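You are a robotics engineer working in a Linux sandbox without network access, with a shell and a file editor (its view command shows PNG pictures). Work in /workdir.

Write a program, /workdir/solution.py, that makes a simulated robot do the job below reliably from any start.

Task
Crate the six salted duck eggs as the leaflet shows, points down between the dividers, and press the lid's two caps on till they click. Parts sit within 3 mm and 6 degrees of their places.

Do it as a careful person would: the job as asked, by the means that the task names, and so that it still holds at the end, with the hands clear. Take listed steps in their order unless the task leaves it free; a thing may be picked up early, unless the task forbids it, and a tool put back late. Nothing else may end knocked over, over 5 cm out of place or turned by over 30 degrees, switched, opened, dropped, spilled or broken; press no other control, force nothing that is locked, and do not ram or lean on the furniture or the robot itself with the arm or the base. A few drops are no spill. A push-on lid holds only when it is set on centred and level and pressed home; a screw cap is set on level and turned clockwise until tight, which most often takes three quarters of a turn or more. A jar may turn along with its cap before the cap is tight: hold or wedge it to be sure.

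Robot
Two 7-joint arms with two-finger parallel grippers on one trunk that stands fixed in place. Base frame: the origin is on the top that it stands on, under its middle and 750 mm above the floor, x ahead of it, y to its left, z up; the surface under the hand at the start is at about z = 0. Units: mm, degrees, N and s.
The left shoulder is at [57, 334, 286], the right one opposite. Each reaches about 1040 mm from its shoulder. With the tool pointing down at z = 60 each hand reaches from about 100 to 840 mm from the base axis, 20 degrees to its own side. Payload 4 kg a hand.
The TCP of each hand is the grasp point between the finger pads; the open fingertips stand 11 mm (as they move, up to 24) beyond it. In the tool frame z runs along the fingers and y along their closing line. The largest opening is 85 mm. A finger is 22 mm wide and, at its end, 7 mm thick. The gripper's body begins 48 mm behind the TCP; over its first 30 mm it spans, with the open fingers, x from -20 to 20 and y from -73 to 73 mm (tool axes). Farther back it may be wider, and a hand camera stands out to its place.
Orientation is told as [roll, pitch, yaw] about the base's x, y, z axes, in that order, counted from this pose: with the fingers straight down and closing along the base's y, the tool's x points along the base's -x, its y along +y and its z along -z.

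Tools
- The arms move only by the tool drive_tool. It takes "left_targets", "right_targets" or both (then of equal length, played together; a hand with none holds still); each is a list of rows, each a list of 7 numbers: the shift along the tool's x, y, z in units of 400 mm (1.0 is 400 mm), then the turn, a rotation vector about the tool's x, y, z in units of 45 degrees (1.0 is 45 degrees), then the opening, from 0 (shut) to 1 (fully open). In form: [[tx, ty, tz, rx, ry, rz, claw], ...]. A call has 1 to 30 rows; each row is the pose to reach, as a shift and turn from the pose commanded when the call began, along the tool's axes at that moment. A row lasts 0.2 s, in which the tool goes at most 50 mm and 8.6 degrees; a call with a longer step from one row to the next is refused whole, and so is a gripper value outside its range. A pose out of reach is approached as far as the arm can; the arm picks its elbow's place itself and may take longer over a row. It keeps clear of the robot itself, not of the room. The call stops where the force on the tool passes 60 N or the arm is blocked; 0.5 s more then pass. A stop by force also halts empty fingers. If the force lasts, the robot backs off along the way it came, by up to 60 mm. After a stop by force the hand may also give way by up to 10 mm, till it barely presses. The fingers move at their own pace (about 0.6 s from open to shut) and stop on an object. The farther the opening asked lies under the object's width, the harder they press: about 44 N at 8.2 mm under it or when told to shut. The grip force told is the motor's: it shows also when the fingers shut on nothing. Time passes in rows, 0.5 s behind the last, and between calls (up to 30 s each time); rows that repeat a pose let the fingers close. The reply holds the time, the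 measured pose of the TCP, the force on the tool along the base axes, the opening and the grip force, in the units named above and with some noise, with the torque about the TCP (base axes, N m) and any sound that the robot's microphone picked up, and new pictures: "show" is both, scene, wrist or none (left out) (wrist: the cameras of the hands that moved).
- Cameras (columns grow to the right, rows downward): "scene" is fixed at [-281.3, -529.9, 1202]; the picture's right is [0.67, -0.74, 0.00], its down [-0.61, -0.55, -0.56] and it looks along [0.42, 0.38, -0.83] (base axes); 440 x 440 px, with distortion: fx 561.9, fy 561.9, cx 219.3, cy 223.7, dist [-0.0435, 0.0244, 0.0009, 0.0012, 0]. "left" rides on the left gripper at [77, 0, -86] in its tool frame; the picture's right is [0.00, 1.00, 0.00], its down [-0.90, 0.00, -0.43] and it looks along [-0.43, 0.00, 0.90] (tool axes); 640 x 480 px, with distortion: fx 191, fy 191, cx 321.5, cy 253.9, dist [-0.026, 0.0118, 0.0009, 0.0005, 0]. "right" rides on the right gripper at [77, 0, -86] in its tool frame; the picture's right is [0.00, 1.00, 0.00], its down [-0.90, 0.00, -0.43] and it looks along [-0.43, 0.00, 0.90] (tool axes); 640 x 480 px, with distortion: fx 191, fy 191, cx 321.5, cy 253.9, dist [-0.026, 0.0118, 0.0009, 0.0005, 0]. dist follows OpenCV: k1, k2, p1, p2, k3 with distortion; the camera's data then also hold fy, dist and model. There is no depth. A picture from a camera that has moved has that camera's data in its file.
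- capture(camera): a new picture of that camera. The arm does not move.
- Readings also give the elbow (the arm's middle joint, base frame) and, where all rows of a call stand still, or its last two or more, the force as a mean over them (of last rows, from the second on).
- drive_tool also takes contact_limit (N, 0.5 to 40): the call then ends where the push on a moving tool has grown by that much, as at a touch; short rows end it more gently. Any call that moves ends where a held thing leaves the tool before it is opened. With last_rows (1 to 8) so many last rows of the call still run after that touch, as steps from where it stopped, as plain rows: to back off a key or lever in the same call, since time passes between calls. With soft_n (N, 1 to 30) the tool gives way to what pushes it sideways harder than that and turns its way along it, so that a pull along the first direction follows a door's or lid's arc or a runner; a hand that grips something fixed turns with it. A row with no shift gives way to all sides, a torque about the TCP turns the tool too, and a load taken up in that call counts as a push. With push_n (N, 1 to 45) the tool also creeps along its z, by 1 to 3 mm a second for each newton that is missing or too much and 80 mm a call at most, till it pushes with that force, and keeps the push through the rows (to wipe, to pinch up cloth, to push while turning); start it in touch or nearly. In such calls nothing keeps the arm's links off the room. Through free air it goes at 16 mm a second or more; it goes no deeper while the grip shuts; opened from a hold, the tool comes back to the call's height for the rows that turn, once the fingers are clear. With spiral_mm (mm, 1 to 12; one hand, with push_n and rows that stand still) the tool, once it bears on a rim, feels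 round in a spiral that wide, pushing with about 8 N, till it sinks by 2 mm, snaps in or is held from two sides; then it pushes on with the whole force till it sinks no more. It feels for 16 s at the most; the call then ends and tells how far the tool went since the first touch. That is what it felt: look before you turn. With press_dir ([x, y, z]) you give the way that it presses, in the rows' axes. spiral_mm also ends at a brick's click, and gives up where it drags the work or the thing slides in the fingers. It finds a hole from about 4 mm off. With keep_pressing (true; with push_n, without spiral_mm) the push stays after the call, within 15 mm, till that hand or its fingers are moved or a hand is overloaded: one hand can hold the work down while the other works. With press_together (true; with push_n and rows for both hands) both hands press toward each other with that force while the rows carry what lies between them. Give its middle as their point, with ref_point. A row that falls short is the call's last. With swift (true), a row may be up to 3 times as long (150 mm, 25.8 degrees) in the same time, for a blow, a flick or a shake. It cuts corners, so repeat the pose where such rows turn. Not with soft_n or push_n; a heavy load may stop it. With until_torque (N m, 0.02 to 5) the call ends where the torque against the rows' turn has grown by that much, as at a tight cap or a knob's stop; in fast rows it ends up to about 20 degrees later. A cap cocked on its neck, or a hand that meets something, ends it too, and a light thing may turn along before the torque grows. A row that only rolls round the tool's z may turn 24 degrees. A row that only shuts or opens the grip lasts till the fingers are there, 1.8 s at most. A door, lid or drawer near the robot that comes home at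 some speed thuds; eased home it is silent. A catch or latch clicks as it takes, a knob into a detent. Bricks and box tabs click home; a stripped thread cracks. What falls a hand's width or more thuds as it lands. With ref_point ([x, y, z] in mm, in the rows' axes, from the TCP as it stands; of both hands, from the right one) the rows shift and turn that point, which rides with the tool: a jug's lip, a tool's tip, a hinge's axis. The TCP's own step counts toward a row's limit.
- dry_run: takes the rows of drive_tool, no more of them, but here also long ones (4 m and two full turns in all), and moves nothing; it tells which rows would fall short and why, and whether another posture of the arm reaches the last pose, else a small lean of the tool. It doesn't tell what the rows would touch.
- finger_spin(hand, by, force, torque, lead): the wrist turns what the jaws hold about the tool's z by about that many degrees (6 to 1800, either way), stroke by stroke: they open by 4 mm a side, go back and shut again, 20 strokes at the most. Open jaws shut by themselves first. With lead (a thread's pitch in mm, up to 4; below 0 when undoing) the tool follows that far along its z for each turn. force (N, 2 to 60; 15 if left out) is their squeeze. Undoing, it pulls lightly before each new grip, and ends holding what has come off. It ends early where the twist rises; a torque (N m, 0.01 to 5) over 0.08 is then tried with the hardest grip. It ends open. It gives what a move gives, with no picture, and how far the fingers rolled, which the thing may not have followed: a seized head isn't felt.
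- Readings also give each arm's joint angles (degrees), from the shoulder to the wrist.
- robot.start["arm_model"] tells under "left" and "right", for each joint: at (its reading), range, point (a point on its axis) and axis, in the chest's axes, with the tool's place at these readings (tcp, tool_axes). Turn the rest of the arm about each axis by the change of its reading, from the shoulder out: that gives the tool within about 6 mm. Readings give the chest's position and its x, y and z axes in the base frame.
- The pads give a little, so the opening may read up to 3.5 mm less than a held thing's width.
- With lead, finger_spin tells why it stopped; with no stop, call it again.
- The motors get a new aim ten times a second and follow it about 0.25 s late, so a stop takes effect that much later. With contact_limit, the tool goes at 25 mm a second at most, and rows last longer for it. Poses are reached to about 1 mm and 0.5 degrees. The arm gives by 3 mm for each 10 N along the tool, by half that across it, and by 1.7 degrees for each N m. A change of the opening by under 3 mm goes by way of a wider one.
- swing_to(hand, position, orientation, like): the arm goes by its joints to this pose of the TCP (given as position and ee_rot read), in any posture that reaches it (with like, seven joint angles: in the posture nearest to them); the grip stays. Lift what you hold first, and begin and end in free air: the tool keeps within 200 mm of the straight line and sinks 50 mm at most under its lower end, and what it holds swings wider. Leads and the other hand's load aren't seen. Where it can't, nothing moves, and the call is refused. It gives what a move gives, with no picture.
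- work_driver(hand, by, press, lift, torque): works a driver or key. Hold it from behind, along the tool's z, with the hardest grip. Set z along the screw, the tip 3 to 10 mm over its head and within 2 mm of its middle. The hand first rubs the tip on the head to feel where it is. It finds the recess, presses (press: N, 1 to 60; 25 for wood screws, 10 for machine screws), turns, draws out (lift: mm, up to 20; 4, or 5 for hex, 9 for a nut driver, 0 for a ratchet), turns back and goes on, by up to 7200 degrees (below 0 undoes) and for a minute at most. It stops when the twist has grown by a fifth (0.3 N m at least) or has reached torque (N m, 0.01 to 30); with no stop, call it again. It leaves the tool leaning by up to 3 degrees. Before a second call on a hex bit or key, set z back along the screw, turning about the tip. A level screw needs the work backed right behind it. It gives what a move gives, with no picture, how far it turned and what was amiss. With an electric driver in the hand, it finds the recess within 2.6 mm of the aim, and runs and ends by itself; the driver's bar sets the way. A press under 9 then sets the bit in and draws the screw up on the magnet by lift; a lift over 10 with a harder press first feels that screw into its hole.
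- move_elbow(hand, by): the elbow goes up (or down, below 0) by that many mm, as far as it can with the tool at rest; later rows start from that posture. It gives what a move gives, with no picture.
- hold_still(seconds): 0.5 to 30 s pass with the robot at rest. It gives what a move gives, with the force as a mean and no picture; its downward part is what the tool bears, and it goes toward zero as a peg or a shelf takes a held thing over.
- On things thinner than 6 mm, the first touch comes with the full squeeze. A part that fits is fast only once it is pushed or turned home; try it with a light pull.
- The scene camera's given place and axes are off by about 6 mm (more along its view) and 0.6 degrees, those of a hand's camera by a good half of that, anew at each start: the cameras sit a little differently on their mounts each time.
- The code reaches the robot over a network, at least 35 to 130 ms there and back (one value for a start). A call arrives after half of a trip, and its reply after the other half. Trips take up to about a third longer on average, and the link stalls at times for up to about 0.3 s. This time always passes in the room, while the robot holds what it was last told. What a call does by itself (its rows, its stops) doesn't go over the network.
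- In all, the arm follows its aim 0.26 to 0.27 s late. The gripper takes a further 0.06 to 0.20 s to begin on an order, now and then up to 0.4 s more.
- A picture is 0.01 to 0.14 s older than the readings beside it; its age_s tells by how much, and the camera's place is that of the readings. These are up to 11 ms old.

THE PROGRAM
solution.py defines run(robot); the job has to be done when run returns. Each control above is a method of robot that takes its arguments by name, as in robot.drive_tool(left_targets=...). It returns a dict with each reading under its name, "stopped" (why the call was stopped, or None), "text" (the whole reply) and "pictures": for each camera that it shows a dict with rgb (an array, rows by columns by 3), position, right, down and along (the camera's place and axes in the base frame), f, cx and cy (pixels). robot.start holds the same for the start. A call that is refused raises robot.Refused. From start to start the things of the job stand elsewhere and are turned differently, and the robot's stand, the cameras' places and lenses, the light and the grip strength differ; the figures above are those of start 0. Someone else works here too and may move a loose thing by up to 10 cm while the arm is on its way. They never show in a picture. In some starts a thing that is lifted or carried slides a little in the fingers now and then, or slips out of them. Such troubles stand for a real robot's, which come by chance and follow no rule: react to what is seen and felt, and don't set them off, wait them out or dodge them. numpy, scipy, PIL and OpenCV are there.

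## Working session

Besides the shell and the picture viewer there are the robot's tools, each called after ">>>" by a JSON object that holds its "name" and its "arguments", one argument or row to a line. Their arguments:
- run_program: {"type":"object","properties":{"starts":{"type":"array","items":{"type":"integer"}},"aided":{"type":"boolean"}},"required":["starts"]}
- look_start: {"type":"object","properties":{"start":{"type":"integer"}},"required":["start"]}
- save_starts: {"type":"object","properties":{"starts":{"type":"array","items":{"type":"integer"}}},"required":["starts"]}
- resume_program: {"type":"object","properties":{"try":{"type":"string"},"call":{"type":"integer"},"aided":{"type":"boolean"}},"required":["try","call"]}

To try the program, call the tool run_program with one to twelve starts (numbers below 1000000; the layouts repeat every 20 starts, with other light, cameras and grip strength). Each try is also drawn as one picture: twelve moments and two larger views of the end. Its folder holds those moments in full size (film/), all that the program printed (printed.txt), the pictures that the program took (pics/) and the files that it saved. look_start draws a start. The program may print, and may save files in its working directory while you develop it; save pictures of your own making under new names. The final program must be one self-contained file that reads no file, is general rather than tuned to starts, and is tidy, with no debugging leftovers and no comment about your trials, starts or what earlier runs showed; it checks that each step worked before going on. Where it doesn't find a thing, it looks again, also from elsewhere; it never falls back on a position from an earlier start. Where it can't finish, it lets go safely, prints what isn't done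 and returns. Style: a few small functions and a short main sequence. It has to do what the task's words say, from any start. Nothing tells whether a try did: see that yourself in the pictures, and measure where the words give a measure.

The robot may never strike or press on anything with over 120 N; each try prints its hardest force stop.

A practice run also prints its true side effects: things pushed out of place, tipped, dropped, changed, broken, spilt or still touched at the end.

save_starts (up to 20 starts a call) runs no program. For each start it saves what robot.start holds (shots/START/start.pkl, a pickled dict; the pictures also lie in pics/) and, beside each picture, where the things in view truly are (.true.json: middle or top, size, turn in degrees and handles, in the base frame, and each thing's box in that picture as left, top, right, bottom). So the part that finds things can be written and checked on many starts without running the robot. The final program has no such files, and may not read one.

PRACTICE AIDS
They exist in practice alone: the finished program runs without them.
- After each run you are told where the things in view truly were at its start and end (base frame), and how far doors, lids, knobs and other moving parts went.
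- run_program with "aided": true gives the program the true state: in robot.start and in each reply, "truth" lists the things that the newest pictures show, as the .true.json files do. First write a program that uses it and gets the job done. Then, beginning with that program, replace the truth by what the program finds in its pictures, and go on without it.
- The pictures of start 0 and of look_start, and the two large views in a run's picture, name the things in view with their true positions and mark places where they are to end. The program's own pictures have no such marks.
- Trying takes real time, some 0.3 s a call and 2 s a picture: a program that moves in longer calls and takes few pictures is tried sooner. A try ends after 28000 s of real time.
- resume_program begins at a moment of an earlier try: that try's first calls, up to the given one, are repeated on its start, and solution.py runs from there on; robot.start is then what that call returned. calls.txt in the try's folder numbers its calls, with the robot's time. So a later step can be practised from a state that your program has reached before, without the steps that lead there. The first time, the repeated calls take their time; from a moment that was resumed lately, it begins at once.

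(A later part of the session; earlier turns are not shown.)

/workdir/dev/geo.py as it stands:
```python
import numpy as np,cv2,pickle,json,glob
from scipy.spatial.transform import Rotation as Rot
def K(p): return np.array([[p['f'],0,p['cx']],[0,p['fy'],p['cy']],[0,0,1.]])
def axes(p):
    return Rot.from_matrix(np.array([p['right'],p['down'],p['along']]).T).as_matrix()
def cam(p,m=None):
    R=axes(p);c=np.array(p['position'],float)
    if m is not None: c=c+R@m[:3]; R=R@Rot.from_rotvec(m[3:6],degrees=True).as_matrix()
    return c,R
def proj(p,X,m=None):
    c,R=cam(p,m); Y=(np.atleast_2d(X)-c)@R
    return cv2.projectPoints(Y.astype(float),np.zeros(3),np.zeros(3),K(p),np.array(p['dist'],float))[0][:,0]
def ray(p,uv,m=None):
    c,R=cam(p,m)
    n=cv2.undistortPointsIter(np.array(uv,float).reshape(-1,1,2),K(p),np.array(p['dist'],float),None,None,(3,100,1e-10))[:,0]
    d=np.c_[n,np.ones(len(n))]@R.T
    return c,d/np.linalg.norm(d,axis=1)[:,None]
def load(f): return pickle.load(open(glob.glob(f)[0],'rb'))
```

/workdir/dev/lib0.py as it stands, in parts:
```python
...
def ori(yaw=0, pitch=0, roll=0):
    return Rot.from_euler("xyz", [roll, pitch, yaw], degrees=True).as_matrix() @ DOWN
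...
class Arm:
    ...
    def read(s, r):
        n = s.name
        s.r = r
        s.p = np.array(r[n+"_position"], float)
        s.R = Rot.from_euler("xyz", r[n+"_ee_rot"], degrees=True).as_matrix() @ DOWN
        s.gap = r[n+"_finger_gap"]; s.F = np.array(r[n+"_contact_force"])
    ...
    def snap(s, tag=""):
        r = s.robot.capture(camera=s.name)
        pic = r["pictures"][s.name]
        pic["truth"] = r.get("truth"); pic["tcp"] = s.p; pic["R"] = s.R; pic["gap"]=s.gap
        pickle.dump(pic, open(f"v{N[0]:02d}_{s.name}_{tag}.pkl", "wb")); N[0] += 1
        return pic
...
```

View /workdir/pics/a.png

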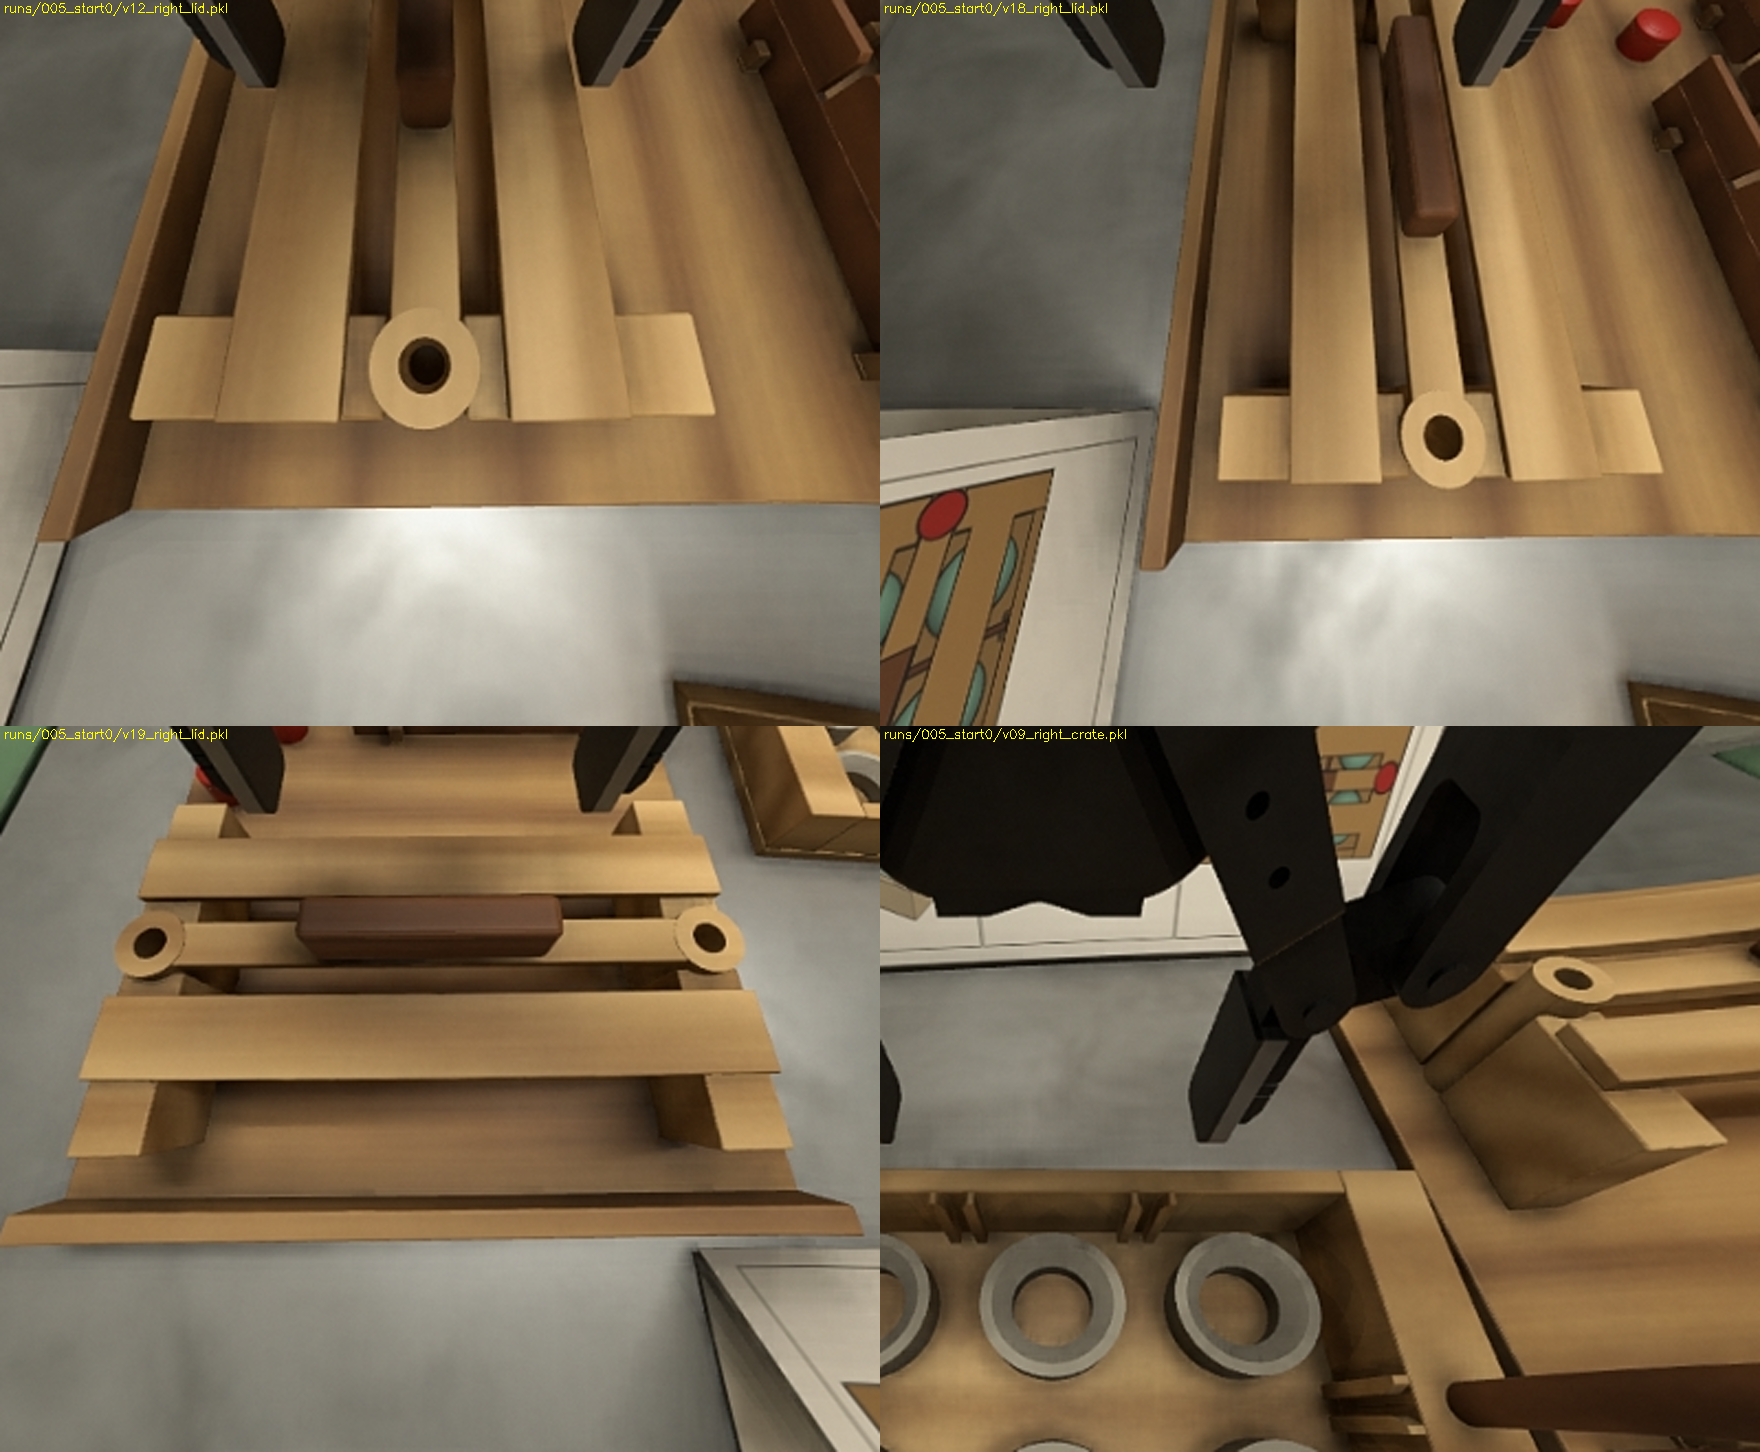

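```bash
cd /workdir; cat > dev/measure.py <<'EOF'
import sys; sys.path.insert(0,'dev')
from geo import *
from scipy.optimize import least_squares
from scipy.spatial import ConvexHull
def seg(a,b,n):
    a,b=np.array(a,float),np.array(b,float); t=(np.arange(n)+.5)[:,None]/n
    return np.c_[a+(b-a)*t,np.tile((b-a)/np.linalg.norm(b-a),(n,1))]
def circ(x,y,z,r,n=24):
    a=np.arange(n)*2*np.pi/n
    return np.c_[x+r*np.cos(a),y+r*np.sin(a),z+0*a,-np.sin(a),np.cos(a),0*a]
def rect(x0,x1,y0,y1,z,nx,ny):
    return np.vstack([seg((x0,y,z),(x1,y,z),nx) for y in (y0,y1)]+[seg((x,y0,z),(x,y1,z),ny) for x in (x0,x1)])
def sil(c,x,y,r,z0,z1,n):
    d=np.array([c[0]-x,c[1]-y]);a=np.arctan2(d[1],d[0]);b=np.arccos(min(1,r/np.linalg.norm(d)))
    return np.vstack([seg((x+r*np.cos(a+s*b),y+r*np.sin(a+s*b),z0),(x+r*np.cos(a+s*b),y+r*np.sin(a+s*b),z1),n) for s in (-1,1)])
def box(x0,x1,y0,y1,z0,z1): return ConvexHull([(x,y,z) for x in (x0,x1) for y in (y0,y1) for z in (z0,z1)]).equations
def cyl(x,y,r,z0,z1): return ConvexHull(np.vstack([circ(x,y,z,r,16)[:,:3] for z in (z0,z1)])).equations
def hidden(c,P,solids):
    h=np.zeros(len(P),bool)
    for E in solids:
        a=E[:,:3]@c+E[:,3]+0.4; b=(P-c)@E[:,:3].T; b[abs(b)<1e-9]=1e-9; t=-a/b
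        h|=np.where(b<0,t,0).max(1).clip(0)<np.where(b>0,t,1).min(1).clip(None,1)
    return h
def run(files,g,model,solids,fixed=(),out='pics/a.png',show=(0,1,2,3),vmax=285,rs=(5,3,2,2),crop=(0,320,60,580)):
    P=[load(f) for f in files]
    names=[k for k in g if k not in fixed]
    def pts(g,p):
        m=np.array([g[k] for k in MK]); R=Rot.from_euler('z',g['yaw'],degrees=True).as_matrix(); t=np.array([g['x'],g['y'],g['z']])
        c=(cam(p,m)[0]-t)@R; E=model(g,c)
        q=dict(p);q['f']=p['f']+g.get('df',0);q['fy']=p['fy']+g.get('df',0);q['cx']=p['cx']+g.get('dcx',0);q['cy']=p['cy']+g.get('dcy',0)
        return proj(q,E[:,:3]@R.T+t,m),E,c,R,t,m,q
    for r in rs:
        obs=[]
        for p in P:
            uv,E,c,R,t,m,q=pts(g,p); T=proj(q,(E[:,:3]+.1*E[:,3:])@R.T+t,m)-uv; T/=np.linalg.norm(T,axis=1)[:,None]; n=T[:,::-1]*[1,-1]
            ok=~hidden(c,E[:,:3],solids(g))&(uv[:,0]>8)&(uv[:,0]<632)&(uv[:,1]>8)&((uv[:,1]<vmax)|((abs(uv[:,0]-323)<55)&(uv[:,1]<385)))&(((E[:,:3]@R.T+t)-p['position'])@p['along']>20)
            im=cv2.GaussianBlur(p['rgb'].astype('f4'),(0,0),0.6); L=im.mean(2,keepdims=True); im=L+(im-L)*1.5
            d=np.arange(-r,r+.01,.125); S=uv[:,None]+n[:,None]*d[None,:,None]
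            f=lambda S: cv2.remap(im,S[...,0].astype('f4'),S[...,1].astype('f4'),cv2.INTER_CUBIC)
            G=np.linalg.norm(sum(f(S+.7*n[:,None]+k*T[:,None])-f(S-.7*n[:,None]+k*T[:,None]) for k in (-1,0,1)),axis=2)/3
            k=G.argmax(1); ok&=(k>0)&(k<len(d)-1)&(G.max(1)>12)
            obs.append((ok,(uv+n*d[k,None])[ok],n[ok]))
        def res(v,split=False):
            h={**g,**dict(zip(names,v))}
            o=[((pts(h,p)[0][ok]-q)*n).sum(1) for p,(ok,q,n) in zip(P,obs)]
            return o if split else np.r_[np.concatenate(o),0.01*(v-v0)]
        v0=np.array([g[k] for k in names],float)
        s=least_squares(res,v0,loss='cauchy',f_scale=r/8); g={**g,**dict(zip(names,s.x))}
    print({k:round(float(v),2) for k,v in g.items()}); print([(len(o),round(float(np.median(abs(o))),2)) for o in res(s.x,True) if len(o)])
    ims=[]
    for i in show:
        p=P[i];Z=1.7;im=cv2.resize(p['rgb'][:,:,::-1],None,fx=Z,fy=Z,interpolation=cv2.INTER_CUBIC);uv,E,c,*_=pts(g,p)
        for q,o,h in zip(uv,obs[i][0],hidden(c,E[:,:3],solids(g))):
            if not h and abs(q).max()<1000: cv2.circle(im,tuple(np.round((q+.5)*Z-.5).astype(int).tolist()),1,(0,255,0) if o else (255,0,0),-1)
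        ims.append(im[int(crop[0]*Z):int(crop[1]*Z),int(crop[2]*Z):int(crop[3]*Z)])
    cv2.imwrite(out,np.vstack([np.hstack(ims[i:i+2]) for i in range(0,len(ims),2)]))
    return g
MK=['m0','m1','m2','m3','m4','m5']
M=dict(zip(MK,[-1.723,-2.122,-0.361,0.105,-0.049,0.122]))
def crate(g,c):
    E=[rect(-g['L'],g['L'],-g['W'],g['W'],g['H'],40,24),rect(-g['l'],g['l'],-g['w'],g['w'],g['H'],30,20)]
    for i in (-1,0,1):
        for j in (-1,1):
            E+=[circ(i*g['px'],j*g['py'],g['rz'],g['ro']),circ(i*g['px'],j*g['py'],g['rz2'],g['ri'])]
    for s in (-1,1): E+=[sil(c,s*g['post'],0,g['pr'],45,95,14)]
    return np.vstack(E)
def crate_s(g):
    return [box(s*g['l'],s*g['L'],-g['W'],g['W'],0,g['H']) for s in (-1,1)]+[box(-g['L'],g['L'],s*g['w'],s*g['W'],0,g['H']) for s in (-1,1)]+[cyl(s*g['post'],0,g['pr'],40,101) for s in (-1,1)]
if __name__=='__main__':
    g=dict(x=281,y=40,z=0,yaw=-94,L=110,W=65,H=40.5,l=86,w=57,px=57.5,py=28.5,rz=24,ro=21.5,rz2=15,ri=13,post=97,pr=5,**M)
    F=[f'runs/005_start0/v{i:02d}*' for i in range(12)]+['runs/004_start0/v05*','runs/004_start0/v08*','runs/004_start0/v13*','runs/003_start0/v12*']
    g=run(F,g,crate,crate_s,fixed=('z',),show=(1,6,8,9))
    g=run(F,dict(g,df=0,dcx=0,dcy=0),crate,crate_s,fixed=('z',),show=(1,6,8,9),rs=(2,))
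EOF
time python3 dev/measure.py
```

```text
{'x': 281.28, 'y': 40.25, 'z': 0.0, 'yaw': -94.5, 'L': 109.81, 'W': 64.81, 'H': 38.33, 'l': 86.18, 'w': 57.16, 'px': 57.99, 'py': 29.52, 'rz': 22.79, 'ro': 21.48, 'rz2': 16.71, 'ri': 12.45, 'post': 97.99, 'pr': 4.93, 'm0': -1.6, 'm1': -3.08, 'm2': 1.8, 'm3': 0.13, 'm4': -0.09, 'm5': 0.18}
[(553, 0.13), (527, 0.24), (543, 0.13), (523, 0.37), (560, 0.13), (564, 0.13), (436, 0.13), (318, 0.24), (337, 0.13), (485, 0.13), (238, 0.62), (280, 0.19), (555, 0.13), (475, 0.25), (280, 0.13), (349, 0.13)]
{'x': 281.29, 'y': 40.24, 'z': 0.0, 'yaw': -94.49, 'L': 109.75, 'W': 64.78, 'H': 38.21, 'l': 86.15, 'w': 57.16, 'px': 57.95, 'py': 29.52, 'rz': 22.71, 'ro': 21.47, 'rz2': 16.64, 'ri': 12.44, 'post': 97.96, 'pr': 4.94, 'm0': -1.89, 'm1': -3.19, 'm2': 1.9, 'm3': 0.18, 'm4': -0.14, 'm5': 0.18, 'df': 0.18, 'dcx': -0.6, 'dcy': -0.21}
[(552, 0.15), (527, 0.14), (543, 0.15), (524, 0.3), (560, 0.13), (563, 0.15), (437, 0.14), (318, 0.18), (337, 0.15), (485, 0.16), (238, 0.53), (280, 0.16), (555, 0.16), (475, 0.18), (280, 0.12), (349, 0.14)]
real	0m17.575s
user	0m23.026s
sys	0m0.152s
```

View /workdir/pics/a.png

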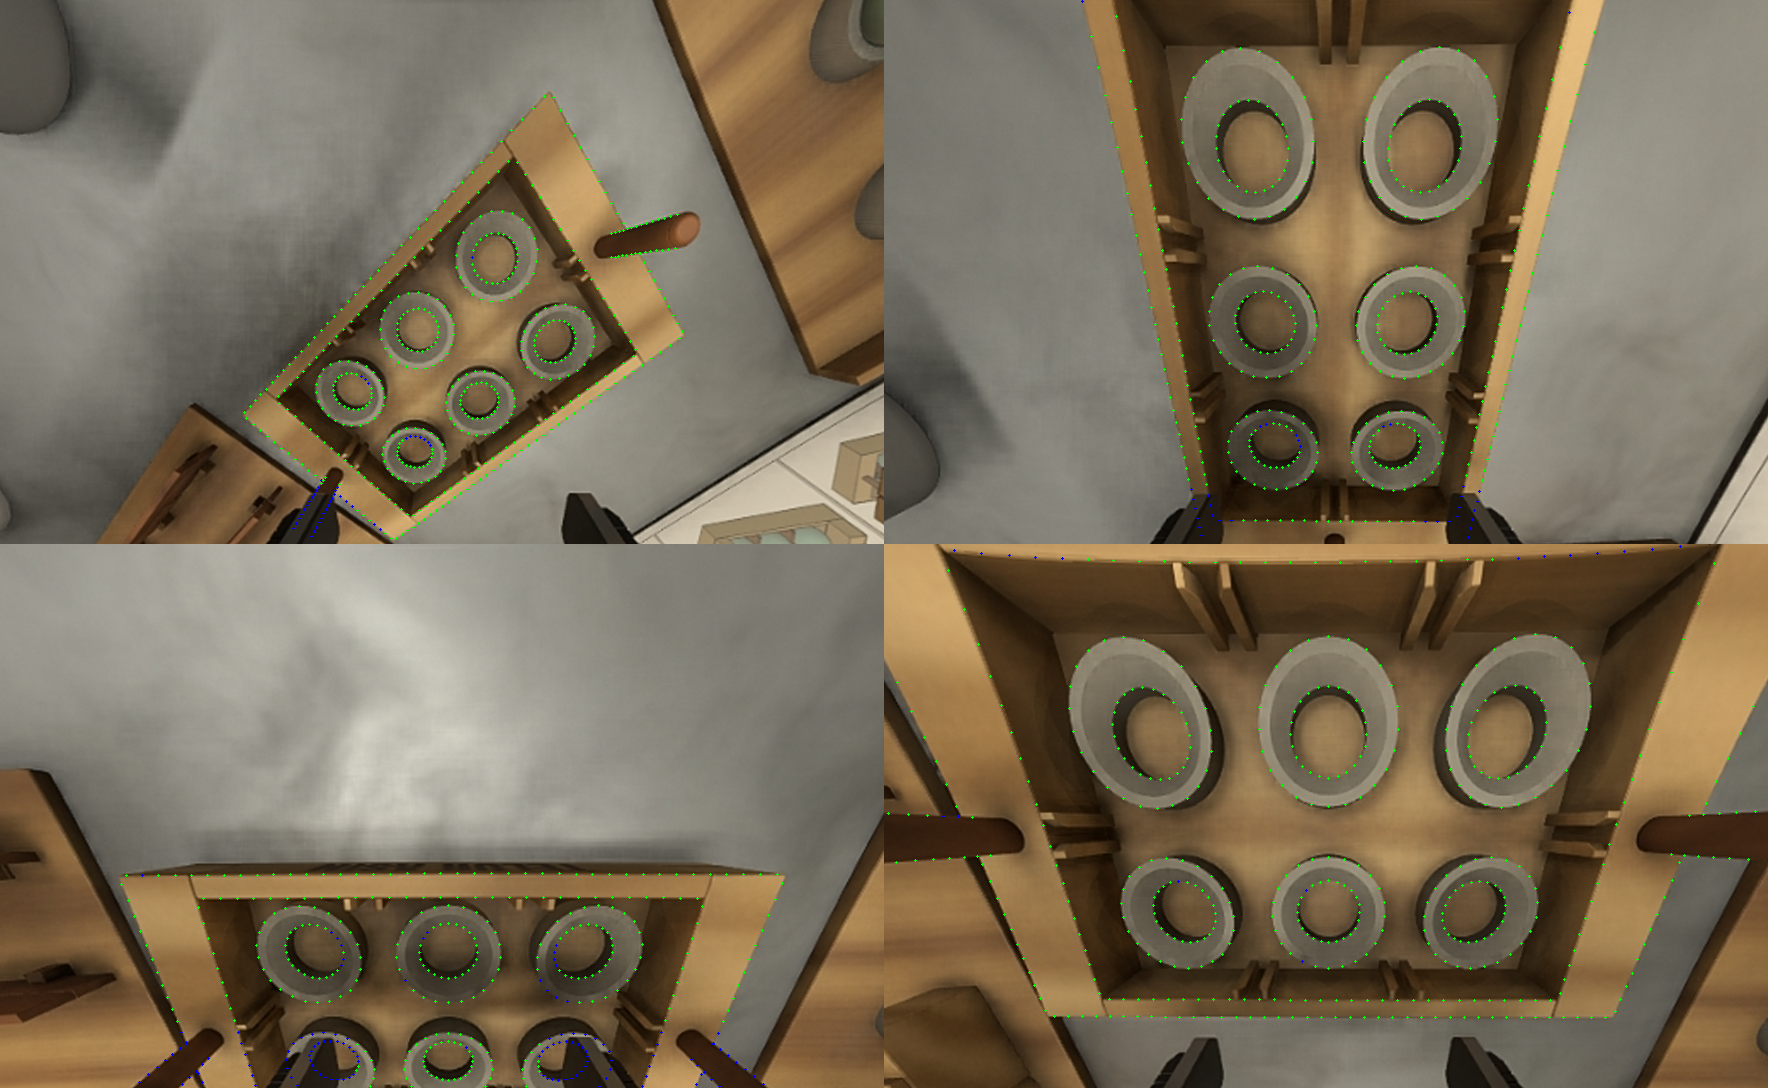

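```bash
cd /workdir; cat > dev/measure2.py <<'EOF'
import sys; sys.path.insert(0,'dev')
from measure import *
M=dict(zip(MK,[-1.6,-3.08,1.8,.13,-.09,.18]))
def lid(g,c):
    E=[]
    for s in (-1,1):
        E+=[rect(-g['sL'],g['sL'],s*g['s0'],s*g['s1'],g['H'],30,4),seg((-84,s*g['cw'],g['H']),(84,s*g['cw'],g['H']),24),circ(s*g['post'],0,g['tH'],g['tr']),circ(s*g['post'],0,g['tH'],g['hr'])]
        for t in (-1,1):
            for z in (g['bH'],g['b0']):
                E+=[seg((s*g['bi'],t*46,z),(s*g['bi'],t*g['W'],z),4),seg((s*g['bo'],t*46,z),(s*g['bo'],t*g['W'],z),4),seg((s*g['bi'],t*g['W'],z),(s*g['bo'],t*g['W'],z),4)]
    E+=[rect(-g['hL'],g['hL'],-g['hW'],g['hW'],g['hH'],12,2)]
    return np.vstack(E)
def lid_s(g): return [box(-g['sL'],g['sL'],s*g['s0'],s*g['s1'],g['bH'],g['H']) for s in (-1,1)]+[box(s*g['bi'],s*g['bo'],-g['W'],g['W'],-5,g['bH']) for s in (-1,1)]+[box(-40,40,-6,6,40,69)]
g=dict(x=400,y=-245,z=8,yaw=-90,sL=108,s0=18,s1=44,H=46,cw=8,post=98,tH=46,tr=12,hr=6,bH=40,b0=0,bi=86,bo=109,W=65,hL=40,hW=6,hH=69,**M)
F=['runs/003_start0/v12*','runs/003_start0/v13*','runs/003_start0/v14*','runs/004_start0/v12*','runs/004_start0/v16*']+[f'runs/005_start0/v{i}*' for i in (11,12,17,18,19)]
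g=run(F,g,lid,lid_s,fixed=['z']+MK,show=(1,2,6,9),rs=(4,3,2))
g=run(F,g,lid,lid_s,fixed=['z'],show=(1,2,6,9),rs=(2,2))
def div(g,c):
    E=[]
    for y in (-g['t'],g['t']):
        for s in (-1,1):
            E+=[seg((s*g['L'],y,g['H']),(s*33,y,g['H']),12),seg((s*g['L'],y,g['b']),(s*g['L'],y,g['H']),10),seg((s*g['n0'],y,20),(s*g['n0'],y,g['H']),6),seg((s*g['n1'],y,20),(s*g['n1'],y,g['H']),6),seg((s*27.5,y,g['nz']),(s*30.5,y,g['nz']),2)]
        E+=[seg((-25,y,g['H']),(25,y,g['H']),12),seg((-85,y,g['b']),(85,y,g['b']),30)]
    return np.vstack(E)
def div_s(g): return [box(-85,85,-2,2,0,18),box(-85,-33,-2,2,0,38),box(85,33,-2,2,0,38),box(-25,25,-2,2,0,38)]
g=dict(x=255,y=-205,z=10,yaw=-90,L=85,H=38,t=2,b=0,n0=26,n1=32,nz=19,**M)
F=['runs/003_start0/v12*','runs/003_start0/v15*','runs/004_start0/v12*','runs/004_start0/v16*']+[f'runs/005_start0/v{i}*' for i in (11,12,13,14,15,16)]
g=run(F,g,div,div_s,fixed=['z']+MK,show=(2,3,6,8),rs=(2,2),out='pics/b.png',crop=(60,380,60,580))
def board(g,c): return np.vstack([seg((s*g['L'],g['y0'],g['H']),(s*g['L'],140,g['H']),40) for s in (-1,1)]+[seg((-135,g['y0'],g['H']),(135,g['y0'],g['H']),40),rect(-g['L'],g['L'],g['r0'],g['r1'],g['rH'],30,1)])
g=dict(x=330,y=-245,z=0,yaw=-90,L=135,y0=-160,H=8,r0=152,r1=160,rH=30,**M)
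g=run(F+['runs/005_start0/v18*','runs/005_start0/v19*'],g,board,lambda g:[],fixed=['z','x']+MK,show=(0,1,2,10),rs=(4,2,2),out='pics/c.png')
EOF
time python3 dev/measure2.py
```

```text
{'x': 399.78, 'y': -245.2, 'z': 8.0, 'yaw': -90.0, 'sL': 108.48, 's0': 18.18, 's1': 43.59, 'H': 42.93, 'cw': 7.69, 'post': 97.89, 'tH': 44.0, 'tr': 11.96, 'hr': 5.51, 'bH': 37.56, 'b0': -2.04, 'bi': 87.23, 'bo': 108.67, 'W': 64.61, 'hL': 40.42, 'hW': 6.48, 'hH': 67.82, 'm0': -1.6, 'm1': -3.08, 'm2': 1.8, 'm3': 0.13, 'm4': -0.09, 'm5': 0.18}
[(295, 0.34), (338, 0.19), (313, 0.55), (333, 0.19), (71, 0.56), (340, 0.27), (207, 0.3), (303, 0.21), (282, 0.17), (304, 0.24)]
{'x': 399.81, 'y': -245.2, 'z': 8.0, 'yaw': -89.9, 'sL': 108.52, 's0': 18.21, 's1': 43.69, 'H': 44.96, 'cw': 7.87, 'post': 97.82, 'tH': 46.25, 'tr': 11.96, 'hr': 5.48, 'bH': 39.72, 'b0': 0.19, 'bi': 87.22, 'bo': 108.64, 'W': 64.59, 'hL': 39.19, 'hW': 6.47, 'hH': 69.49, 'm0': -1.86, 'm1': -2.08, 'm2': -0.21, 'm3': 0.12, 'm4': 0.01, 'm5': 0.1}
[(300, 0.22), (324, 0.17), (326, 0.17), (336, 0.21), (95, 0.34), (343, 0.18), (210, 0.31), (307, 0.19), (285, 0.21), (322, 0.22)]
{'x': 254.76, 'y': -205.26, 'z': 10.0, 'yaw': -89.98, 'L': 85.06, 'H': 35.29, 't': 1.77, 'b': -2.24, 'n0': 26.43, 'n1': 31.46, 'nz': 19.27, 'm0': -1.6, 'm1': -3.08, 'm2': 1.8, 'm3': 0.13, 'm4': -0.09, 'm5': 0.18}
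[(148, 0.16), (132, 0.19), (98, 0.15), (86, 0.6), (76, 0.32), (73, 0.22), (119, 0.15), (127, 0.18), (82, 0.19), (175, 0.54)]
{'x': 330.0, 'y': -245.26, 'z': 0.0, 'yaw': -90.01, 'L': 134.87, 'y0': -160.25, 'H': 5.28, 'r0': 152.03, 'r1': 159.66, 'rH': 27.25, 'm0': -1.6, 'm1': -3.08, 'm2': 1.8, 'm3': 0.13, 'm4': -0.09, 'm5': 0.18}
[(149, 0.25), (98, 0.14), (74, 0.13), (21, 0.14), (85, 0.51), (75, 0.37), (128, 0.13), (84, 0.26), (102, 0.37), (129, 0.25), (119, 0.27), (85, 0.24)]
real	0m14.975s
user	0m21.592s
sys	0m0.108s
```

View /workdir/pics/a.png

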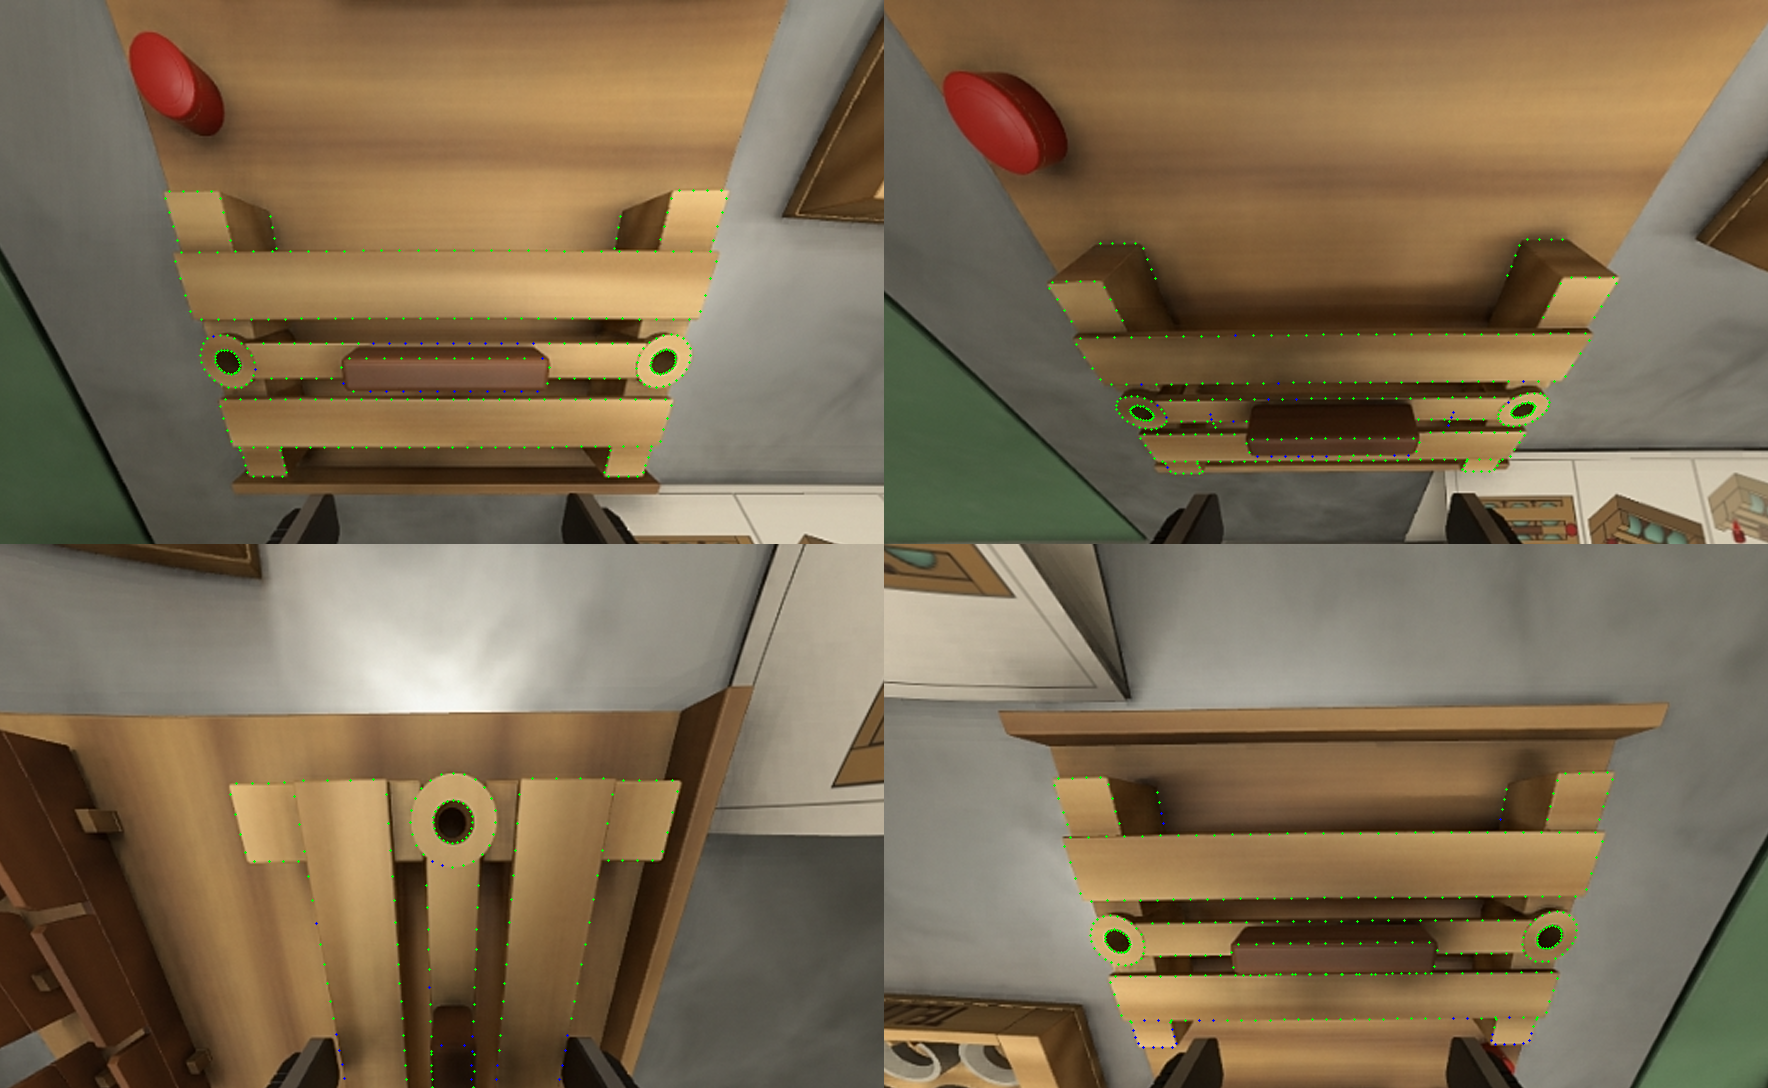

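View /workdir/pics/b.png

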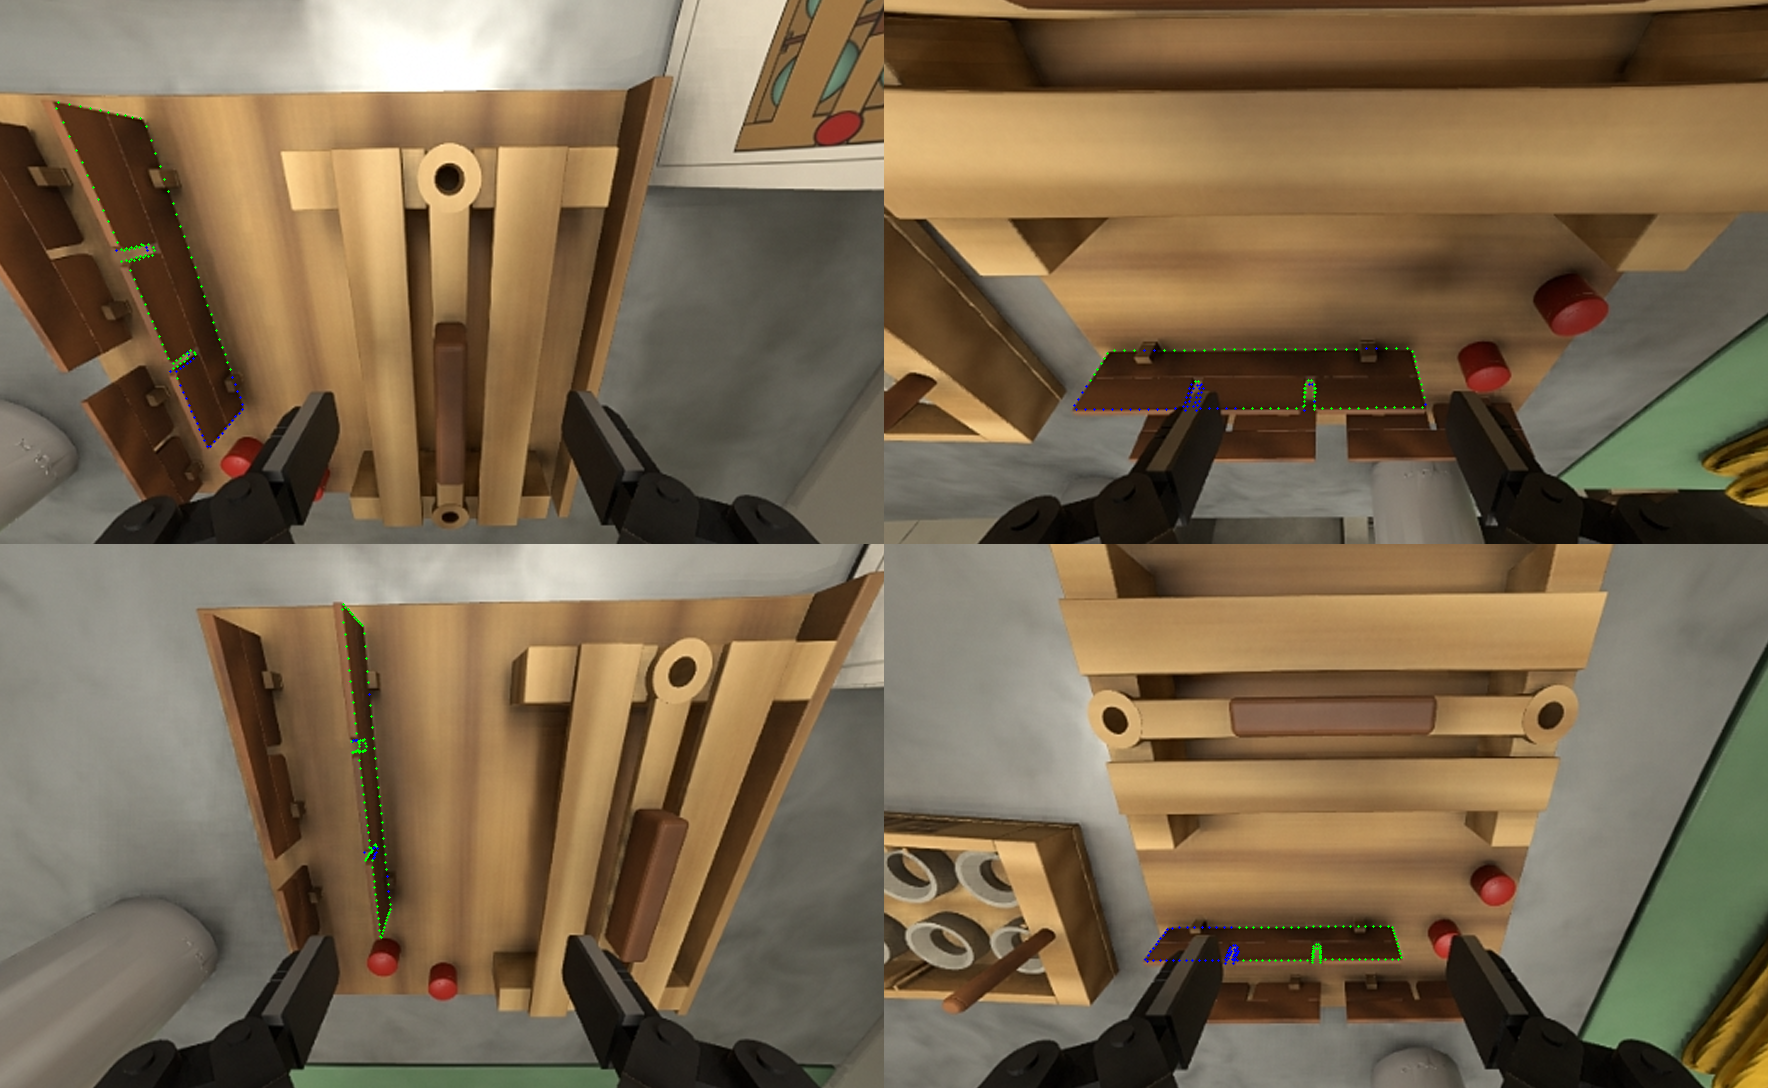

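```bash
cd /workdir; cat dev/lib0.py > solution.py; cat >> solution.py <<'EOF'
def extra(r): return [l for l in r["text"].split("\n") if not l.startswith(("left_","right_","chest","t:"))]
def show(A, r, tag):
    A.read(r); A.cp, A.cR = A.p.copy(), A.R.copy()
    print(tag, r["t"], A.p, r[A.name+"_ee_rot"], [int(a) for a in r[A.name+"_joint angles"]], r[A.name+"_elbow"], extra(r))
def go(A, p, R, **kw):
    A.cp, A.cR = A.p.copy(), A.R.copy()
    return A.go(p, R, **kw)
def run(robot):
    L, A = Arm(robot, "left"), Arm(robot, "right")
    go(L, [380, 420, 220], ori(0))
    go(A, [330, -330, 210], ori(0))
    show(A, robot.move_elbow(hand="right", by=200), "ELBOW")
    show(A, robot.swing_to(hand="right", position=[330, -330, 210], orientation=[0, 0, -90], like=[0, 0, 0, 120, 0, 60, 90]), "SWING")
    go(A, [281, 41, 150], ori(-94))
    for z in (120, 120, 120, 110, 105, 100, 100, 100, 70):
        go(A, [281, 41, z], ori(-94), step=10)
    for dx, dy in ((0.5, 0), (0.5, 0), (-0.5, 0), (-0.5, 0), (0, .5), (0, .5), (0, -.5), (0, -.5)):
        go(A, [281+dx, 41+dy, 70], ori(-94))
    go(A, [281, 41, 150], ori(-94))
    go(A, [281, 41, 150], ori(-4))
    go(A, [281, 41, 150], ori(30))
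    go(A, [281, 41, 150], ori(-94))
    go(A, [281, 41, 150], ori(-184))
    go(A, [281, 41, 150], ori(-270))
    go(A, [250, -179, 150], ori(-270, 25))
    go(A, [200, -179, 100], ori(-270, 25), gap=20); A.snap("d")
    go(A, [200, -280, 100], ori(-270, 35)); A.snap("d")
    go(A, [250, -179, 150], ori(-270, 25))
    go(A, [281, 41, 170], ori(-184, 35))
    go(A, [281, 41, 170], ori(-90, 0))
    go(A, [420, -30, 150], ori(-90), gap=85)
    for g in (85, 45, 23, 4, 0):
        go(A, [420, -30, 35], ori(-90), gap=g, hold=3)
        r = go(A, [420, -30, 0], ori(-90), step=2, contact_limit=3)
    print({k: v for k, v in r.items() if k not in ("pictures", "truth", "text")})
    go(A, [420, -30, 150], ori(-90), gap=20)
    go(A, [350, -330, 150], ori(-90))
    go(A, [300, -345, 150], ori(-90, 38))
    go(A, [200, -345, 100], ori(-90, 38)); A.snap("d")
    go(A, [200, -345, 80], ori(-90, 38)); A.snap("d")
    robot.capture(camera="scene")
EOF
```

```text
(no output)
```

>>> {"name": "run_program", "arguments": {
  "starts": [0],
  "aided": true
}}

```text
start 0: the program ran to its end; ended at 85 s after 55 calls; force stops 0; side effects: none; picture: runs/006_start0/film.png
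truly, at the start (base frame, mm): egg crate middle [281.0, 41.0, 51.0], turned -94.0 degrees; salted duck egg middle [225.0, 384.0, 40.0], turned -94.0 degrees; salted duck egg middle [219.0, 284.0, 40.0], turned -94.0 degrees; salted duck egg middle [310.0, 378.0, 40.0], turned -94.0 degrees; salted duck egg middle [303.0, 279.0, 40.0], turned -94.0 degrees; salted duck egg middle [395.0, 373.0, 40.0], turned -94.0 degrees; salted duck egg middle [388.0, 273.0, 40.0], turned -94.0 degrees; long divider middle [255.0, -205.0, 29.0], turned -90.0 degrees; short divider middle [200.0, -179.0, 29.0], turned 0.0 degrees; short divider middle [200.0, -311.0, 29.0], turned 0.0 degrees; slatted lid middle [400.0, -245.0, 43.0], turned -90.0 degrees; post cap middle [250.0, -330.0, 18.0], turned -90.0 degrees; post cap middle [295.0, -355.0, 18.0], turned -90.0 degrees; egg crate leaflet middle [596.0, 59.0, 133.0], turned -90.0 degrees; egg board middle [322.0, 328.0, 15.0], turned -94.0 degrees; crate parts board middle [330.0, -245.0, 15.0], turned -90.0 degrees
truly, at the end (base frame, mm): egg crate middle [281.0, 41.0, 51.0], turned -94.0 degrees; salted duck egg middle [225.0, 384.0, 40.0], turned -94.0 degrees; salted duck egg middle [219.0, 284.0, 40.0], turned -94.0 degrees; salted duck egg middle [310.0, 378.0, 40.0], turned -94.0 degrees; salted duck egg middle [303.0, 279.0, 40.0], turned -94.0 degrees; salted duck egg middle [395.0, 373.0, 40.0], turned -94.0 degrees; salted duck egg middle [388.0, 273.0, 40.0], turned -94.0 degrees; long divider middle [255.0, -205.0, 29.0], turned -90.0 degrees; short divider middle [200.0, -179.0, 29.0], turned 0.0 degrees; short divider middle [200.0, -311.0, 29.0], turned 0.0 degrees; slatted lid middle [400.0, -245.0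, 43.0], turned -90.0 degrees; post cap middle [250.0, -330.0, 18.0], turned -90.0 degrees; post cap middle [295.0, -355.0, 18.0], turned -90.0 degrees; crate parts board middle [330.0, -245.0, 15.0], turned -90.0 degrees; egg board middle [322.0, 328.0, 15.0], turned -94.0 degrees; folded yellow t-shirt middle [195.0, -676.0, 10.0], turned -91.0 degrees
2, 100, 24, 39, 28]
right t=77.4 want [420. -30.   0.] got [419.9 -29.7  24. ] [0.1, -0.3, -90.0] F [ 0.  -0.2  1.1] gap 0.1 35.6 stop stopped in row 8 (right hand): the force on the tool changed by as much as was asked; the commanded pose now lies on the row's line, as far along as the tool got [26, 45, -21, 101, 25, 38, 28]
   >> ["right joints allow a turn about the tool's z of: [280.0, -180.0]", "stopped in row 8 (right hand): the force on the tool changed by as much as was asked; the commanded pose now lies on the row's line, as far along as the tool got"]
{'stopped': "stopped in row 8 (right hand): the force on the tool changed by as much as was asked; the commanded pose now lies on the row's line, as far along as the tool got", 't': 77.4, 'left_position': [378.4, 419.1, 220.9], 'left_ee_rot': [0.0, -0.1, 0.1], 'left_contact_force': [0.2, -1.2, 0.0], 'left_torque': [-0.02, -0.03, 0.01], 'left_finger_gap': 85.3, 'left_finger_force': 0.0, 'left_joint angles': [-73.3, 33.4, -84.9, 112.2, 36.0, 68.7, 154.6], 'left_elbow': [114.7, 550.9, 640.0], 'right_position': [419.9, -29.7, 24.0], 'right_ee_rot': [0.1, -0.3, -90.0], 'right_contact_force': [0.0, -0.2, 1.1], 'right_torque': [-0.02, 0.02, 0.0], 'right_finger_gap': 0.1, 'right_finger_force': 35.6, 'right_joint angles': [26.1, 45.9, -21.3, 101.1, 25.4, 38.0, 28.1], 'right_elbow': [333.2, -202.5, 578.3], "right joints allow a turn about the tool's z of": [280.0, -180.0],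 'chest position': [0.0, 0.2, 285.7], 'chest axes': [[1.0, 0.0, 0.0], [0.0, 1.0, 0.0], [0.0, 0.0, 1.0]], 'stopped in row 8 (right hand)': "the force on the tool changed by as much as was asked; the commanded pose now lies on the row's line, as far along as the tool got"}
right t=78.6 want [420. -30. 150.] got [421.1 -31.4 148.8] [0.2, 0.4, -89.9] F [ 0.6 -0.2 -0.2] gap 20.0 0.0 stop None [21, 34, -28, 95, 18, 54, 34]
right t=80.5 want [ 350. -330.  150.] got [ 347.4 -330.8  152.7] [-0.3, 0.1, -90.2] F [-0.1 -0.2  0. ] gap 20.0 0.1 stop None [-25, 13, -29, 126, 9, 42, 79]
right t=82.2 want [ 300. -345.  150.] got [ 301.5 -343.9  149.7] [0.3, 37.8, -89.8] F [-0.2 -0.5  0.3] gap 20.0 0.0 stop None [-76, 33, -48, 127, -11, 49, 127]
right t=83.6 want [ 200. -345.  100.] got [ 200.  -345.2  101.2] [-0.4, 38.1, -90.3] F [-0.5 -0.1  0.8] gap 20.0 0.1 stop None [-87, 36, -42, 141, -3, 38, 137]
right t=84.4 want [ 200. -345.   80.] got [ 199.5 -344.2   79.2] [-0.1, 37.8, -90.0] F [-0.1 -0.1 -0.6] gap 20.0 0.1 stop None [-84, 41, -39, 142, 0, 32, 136]
```

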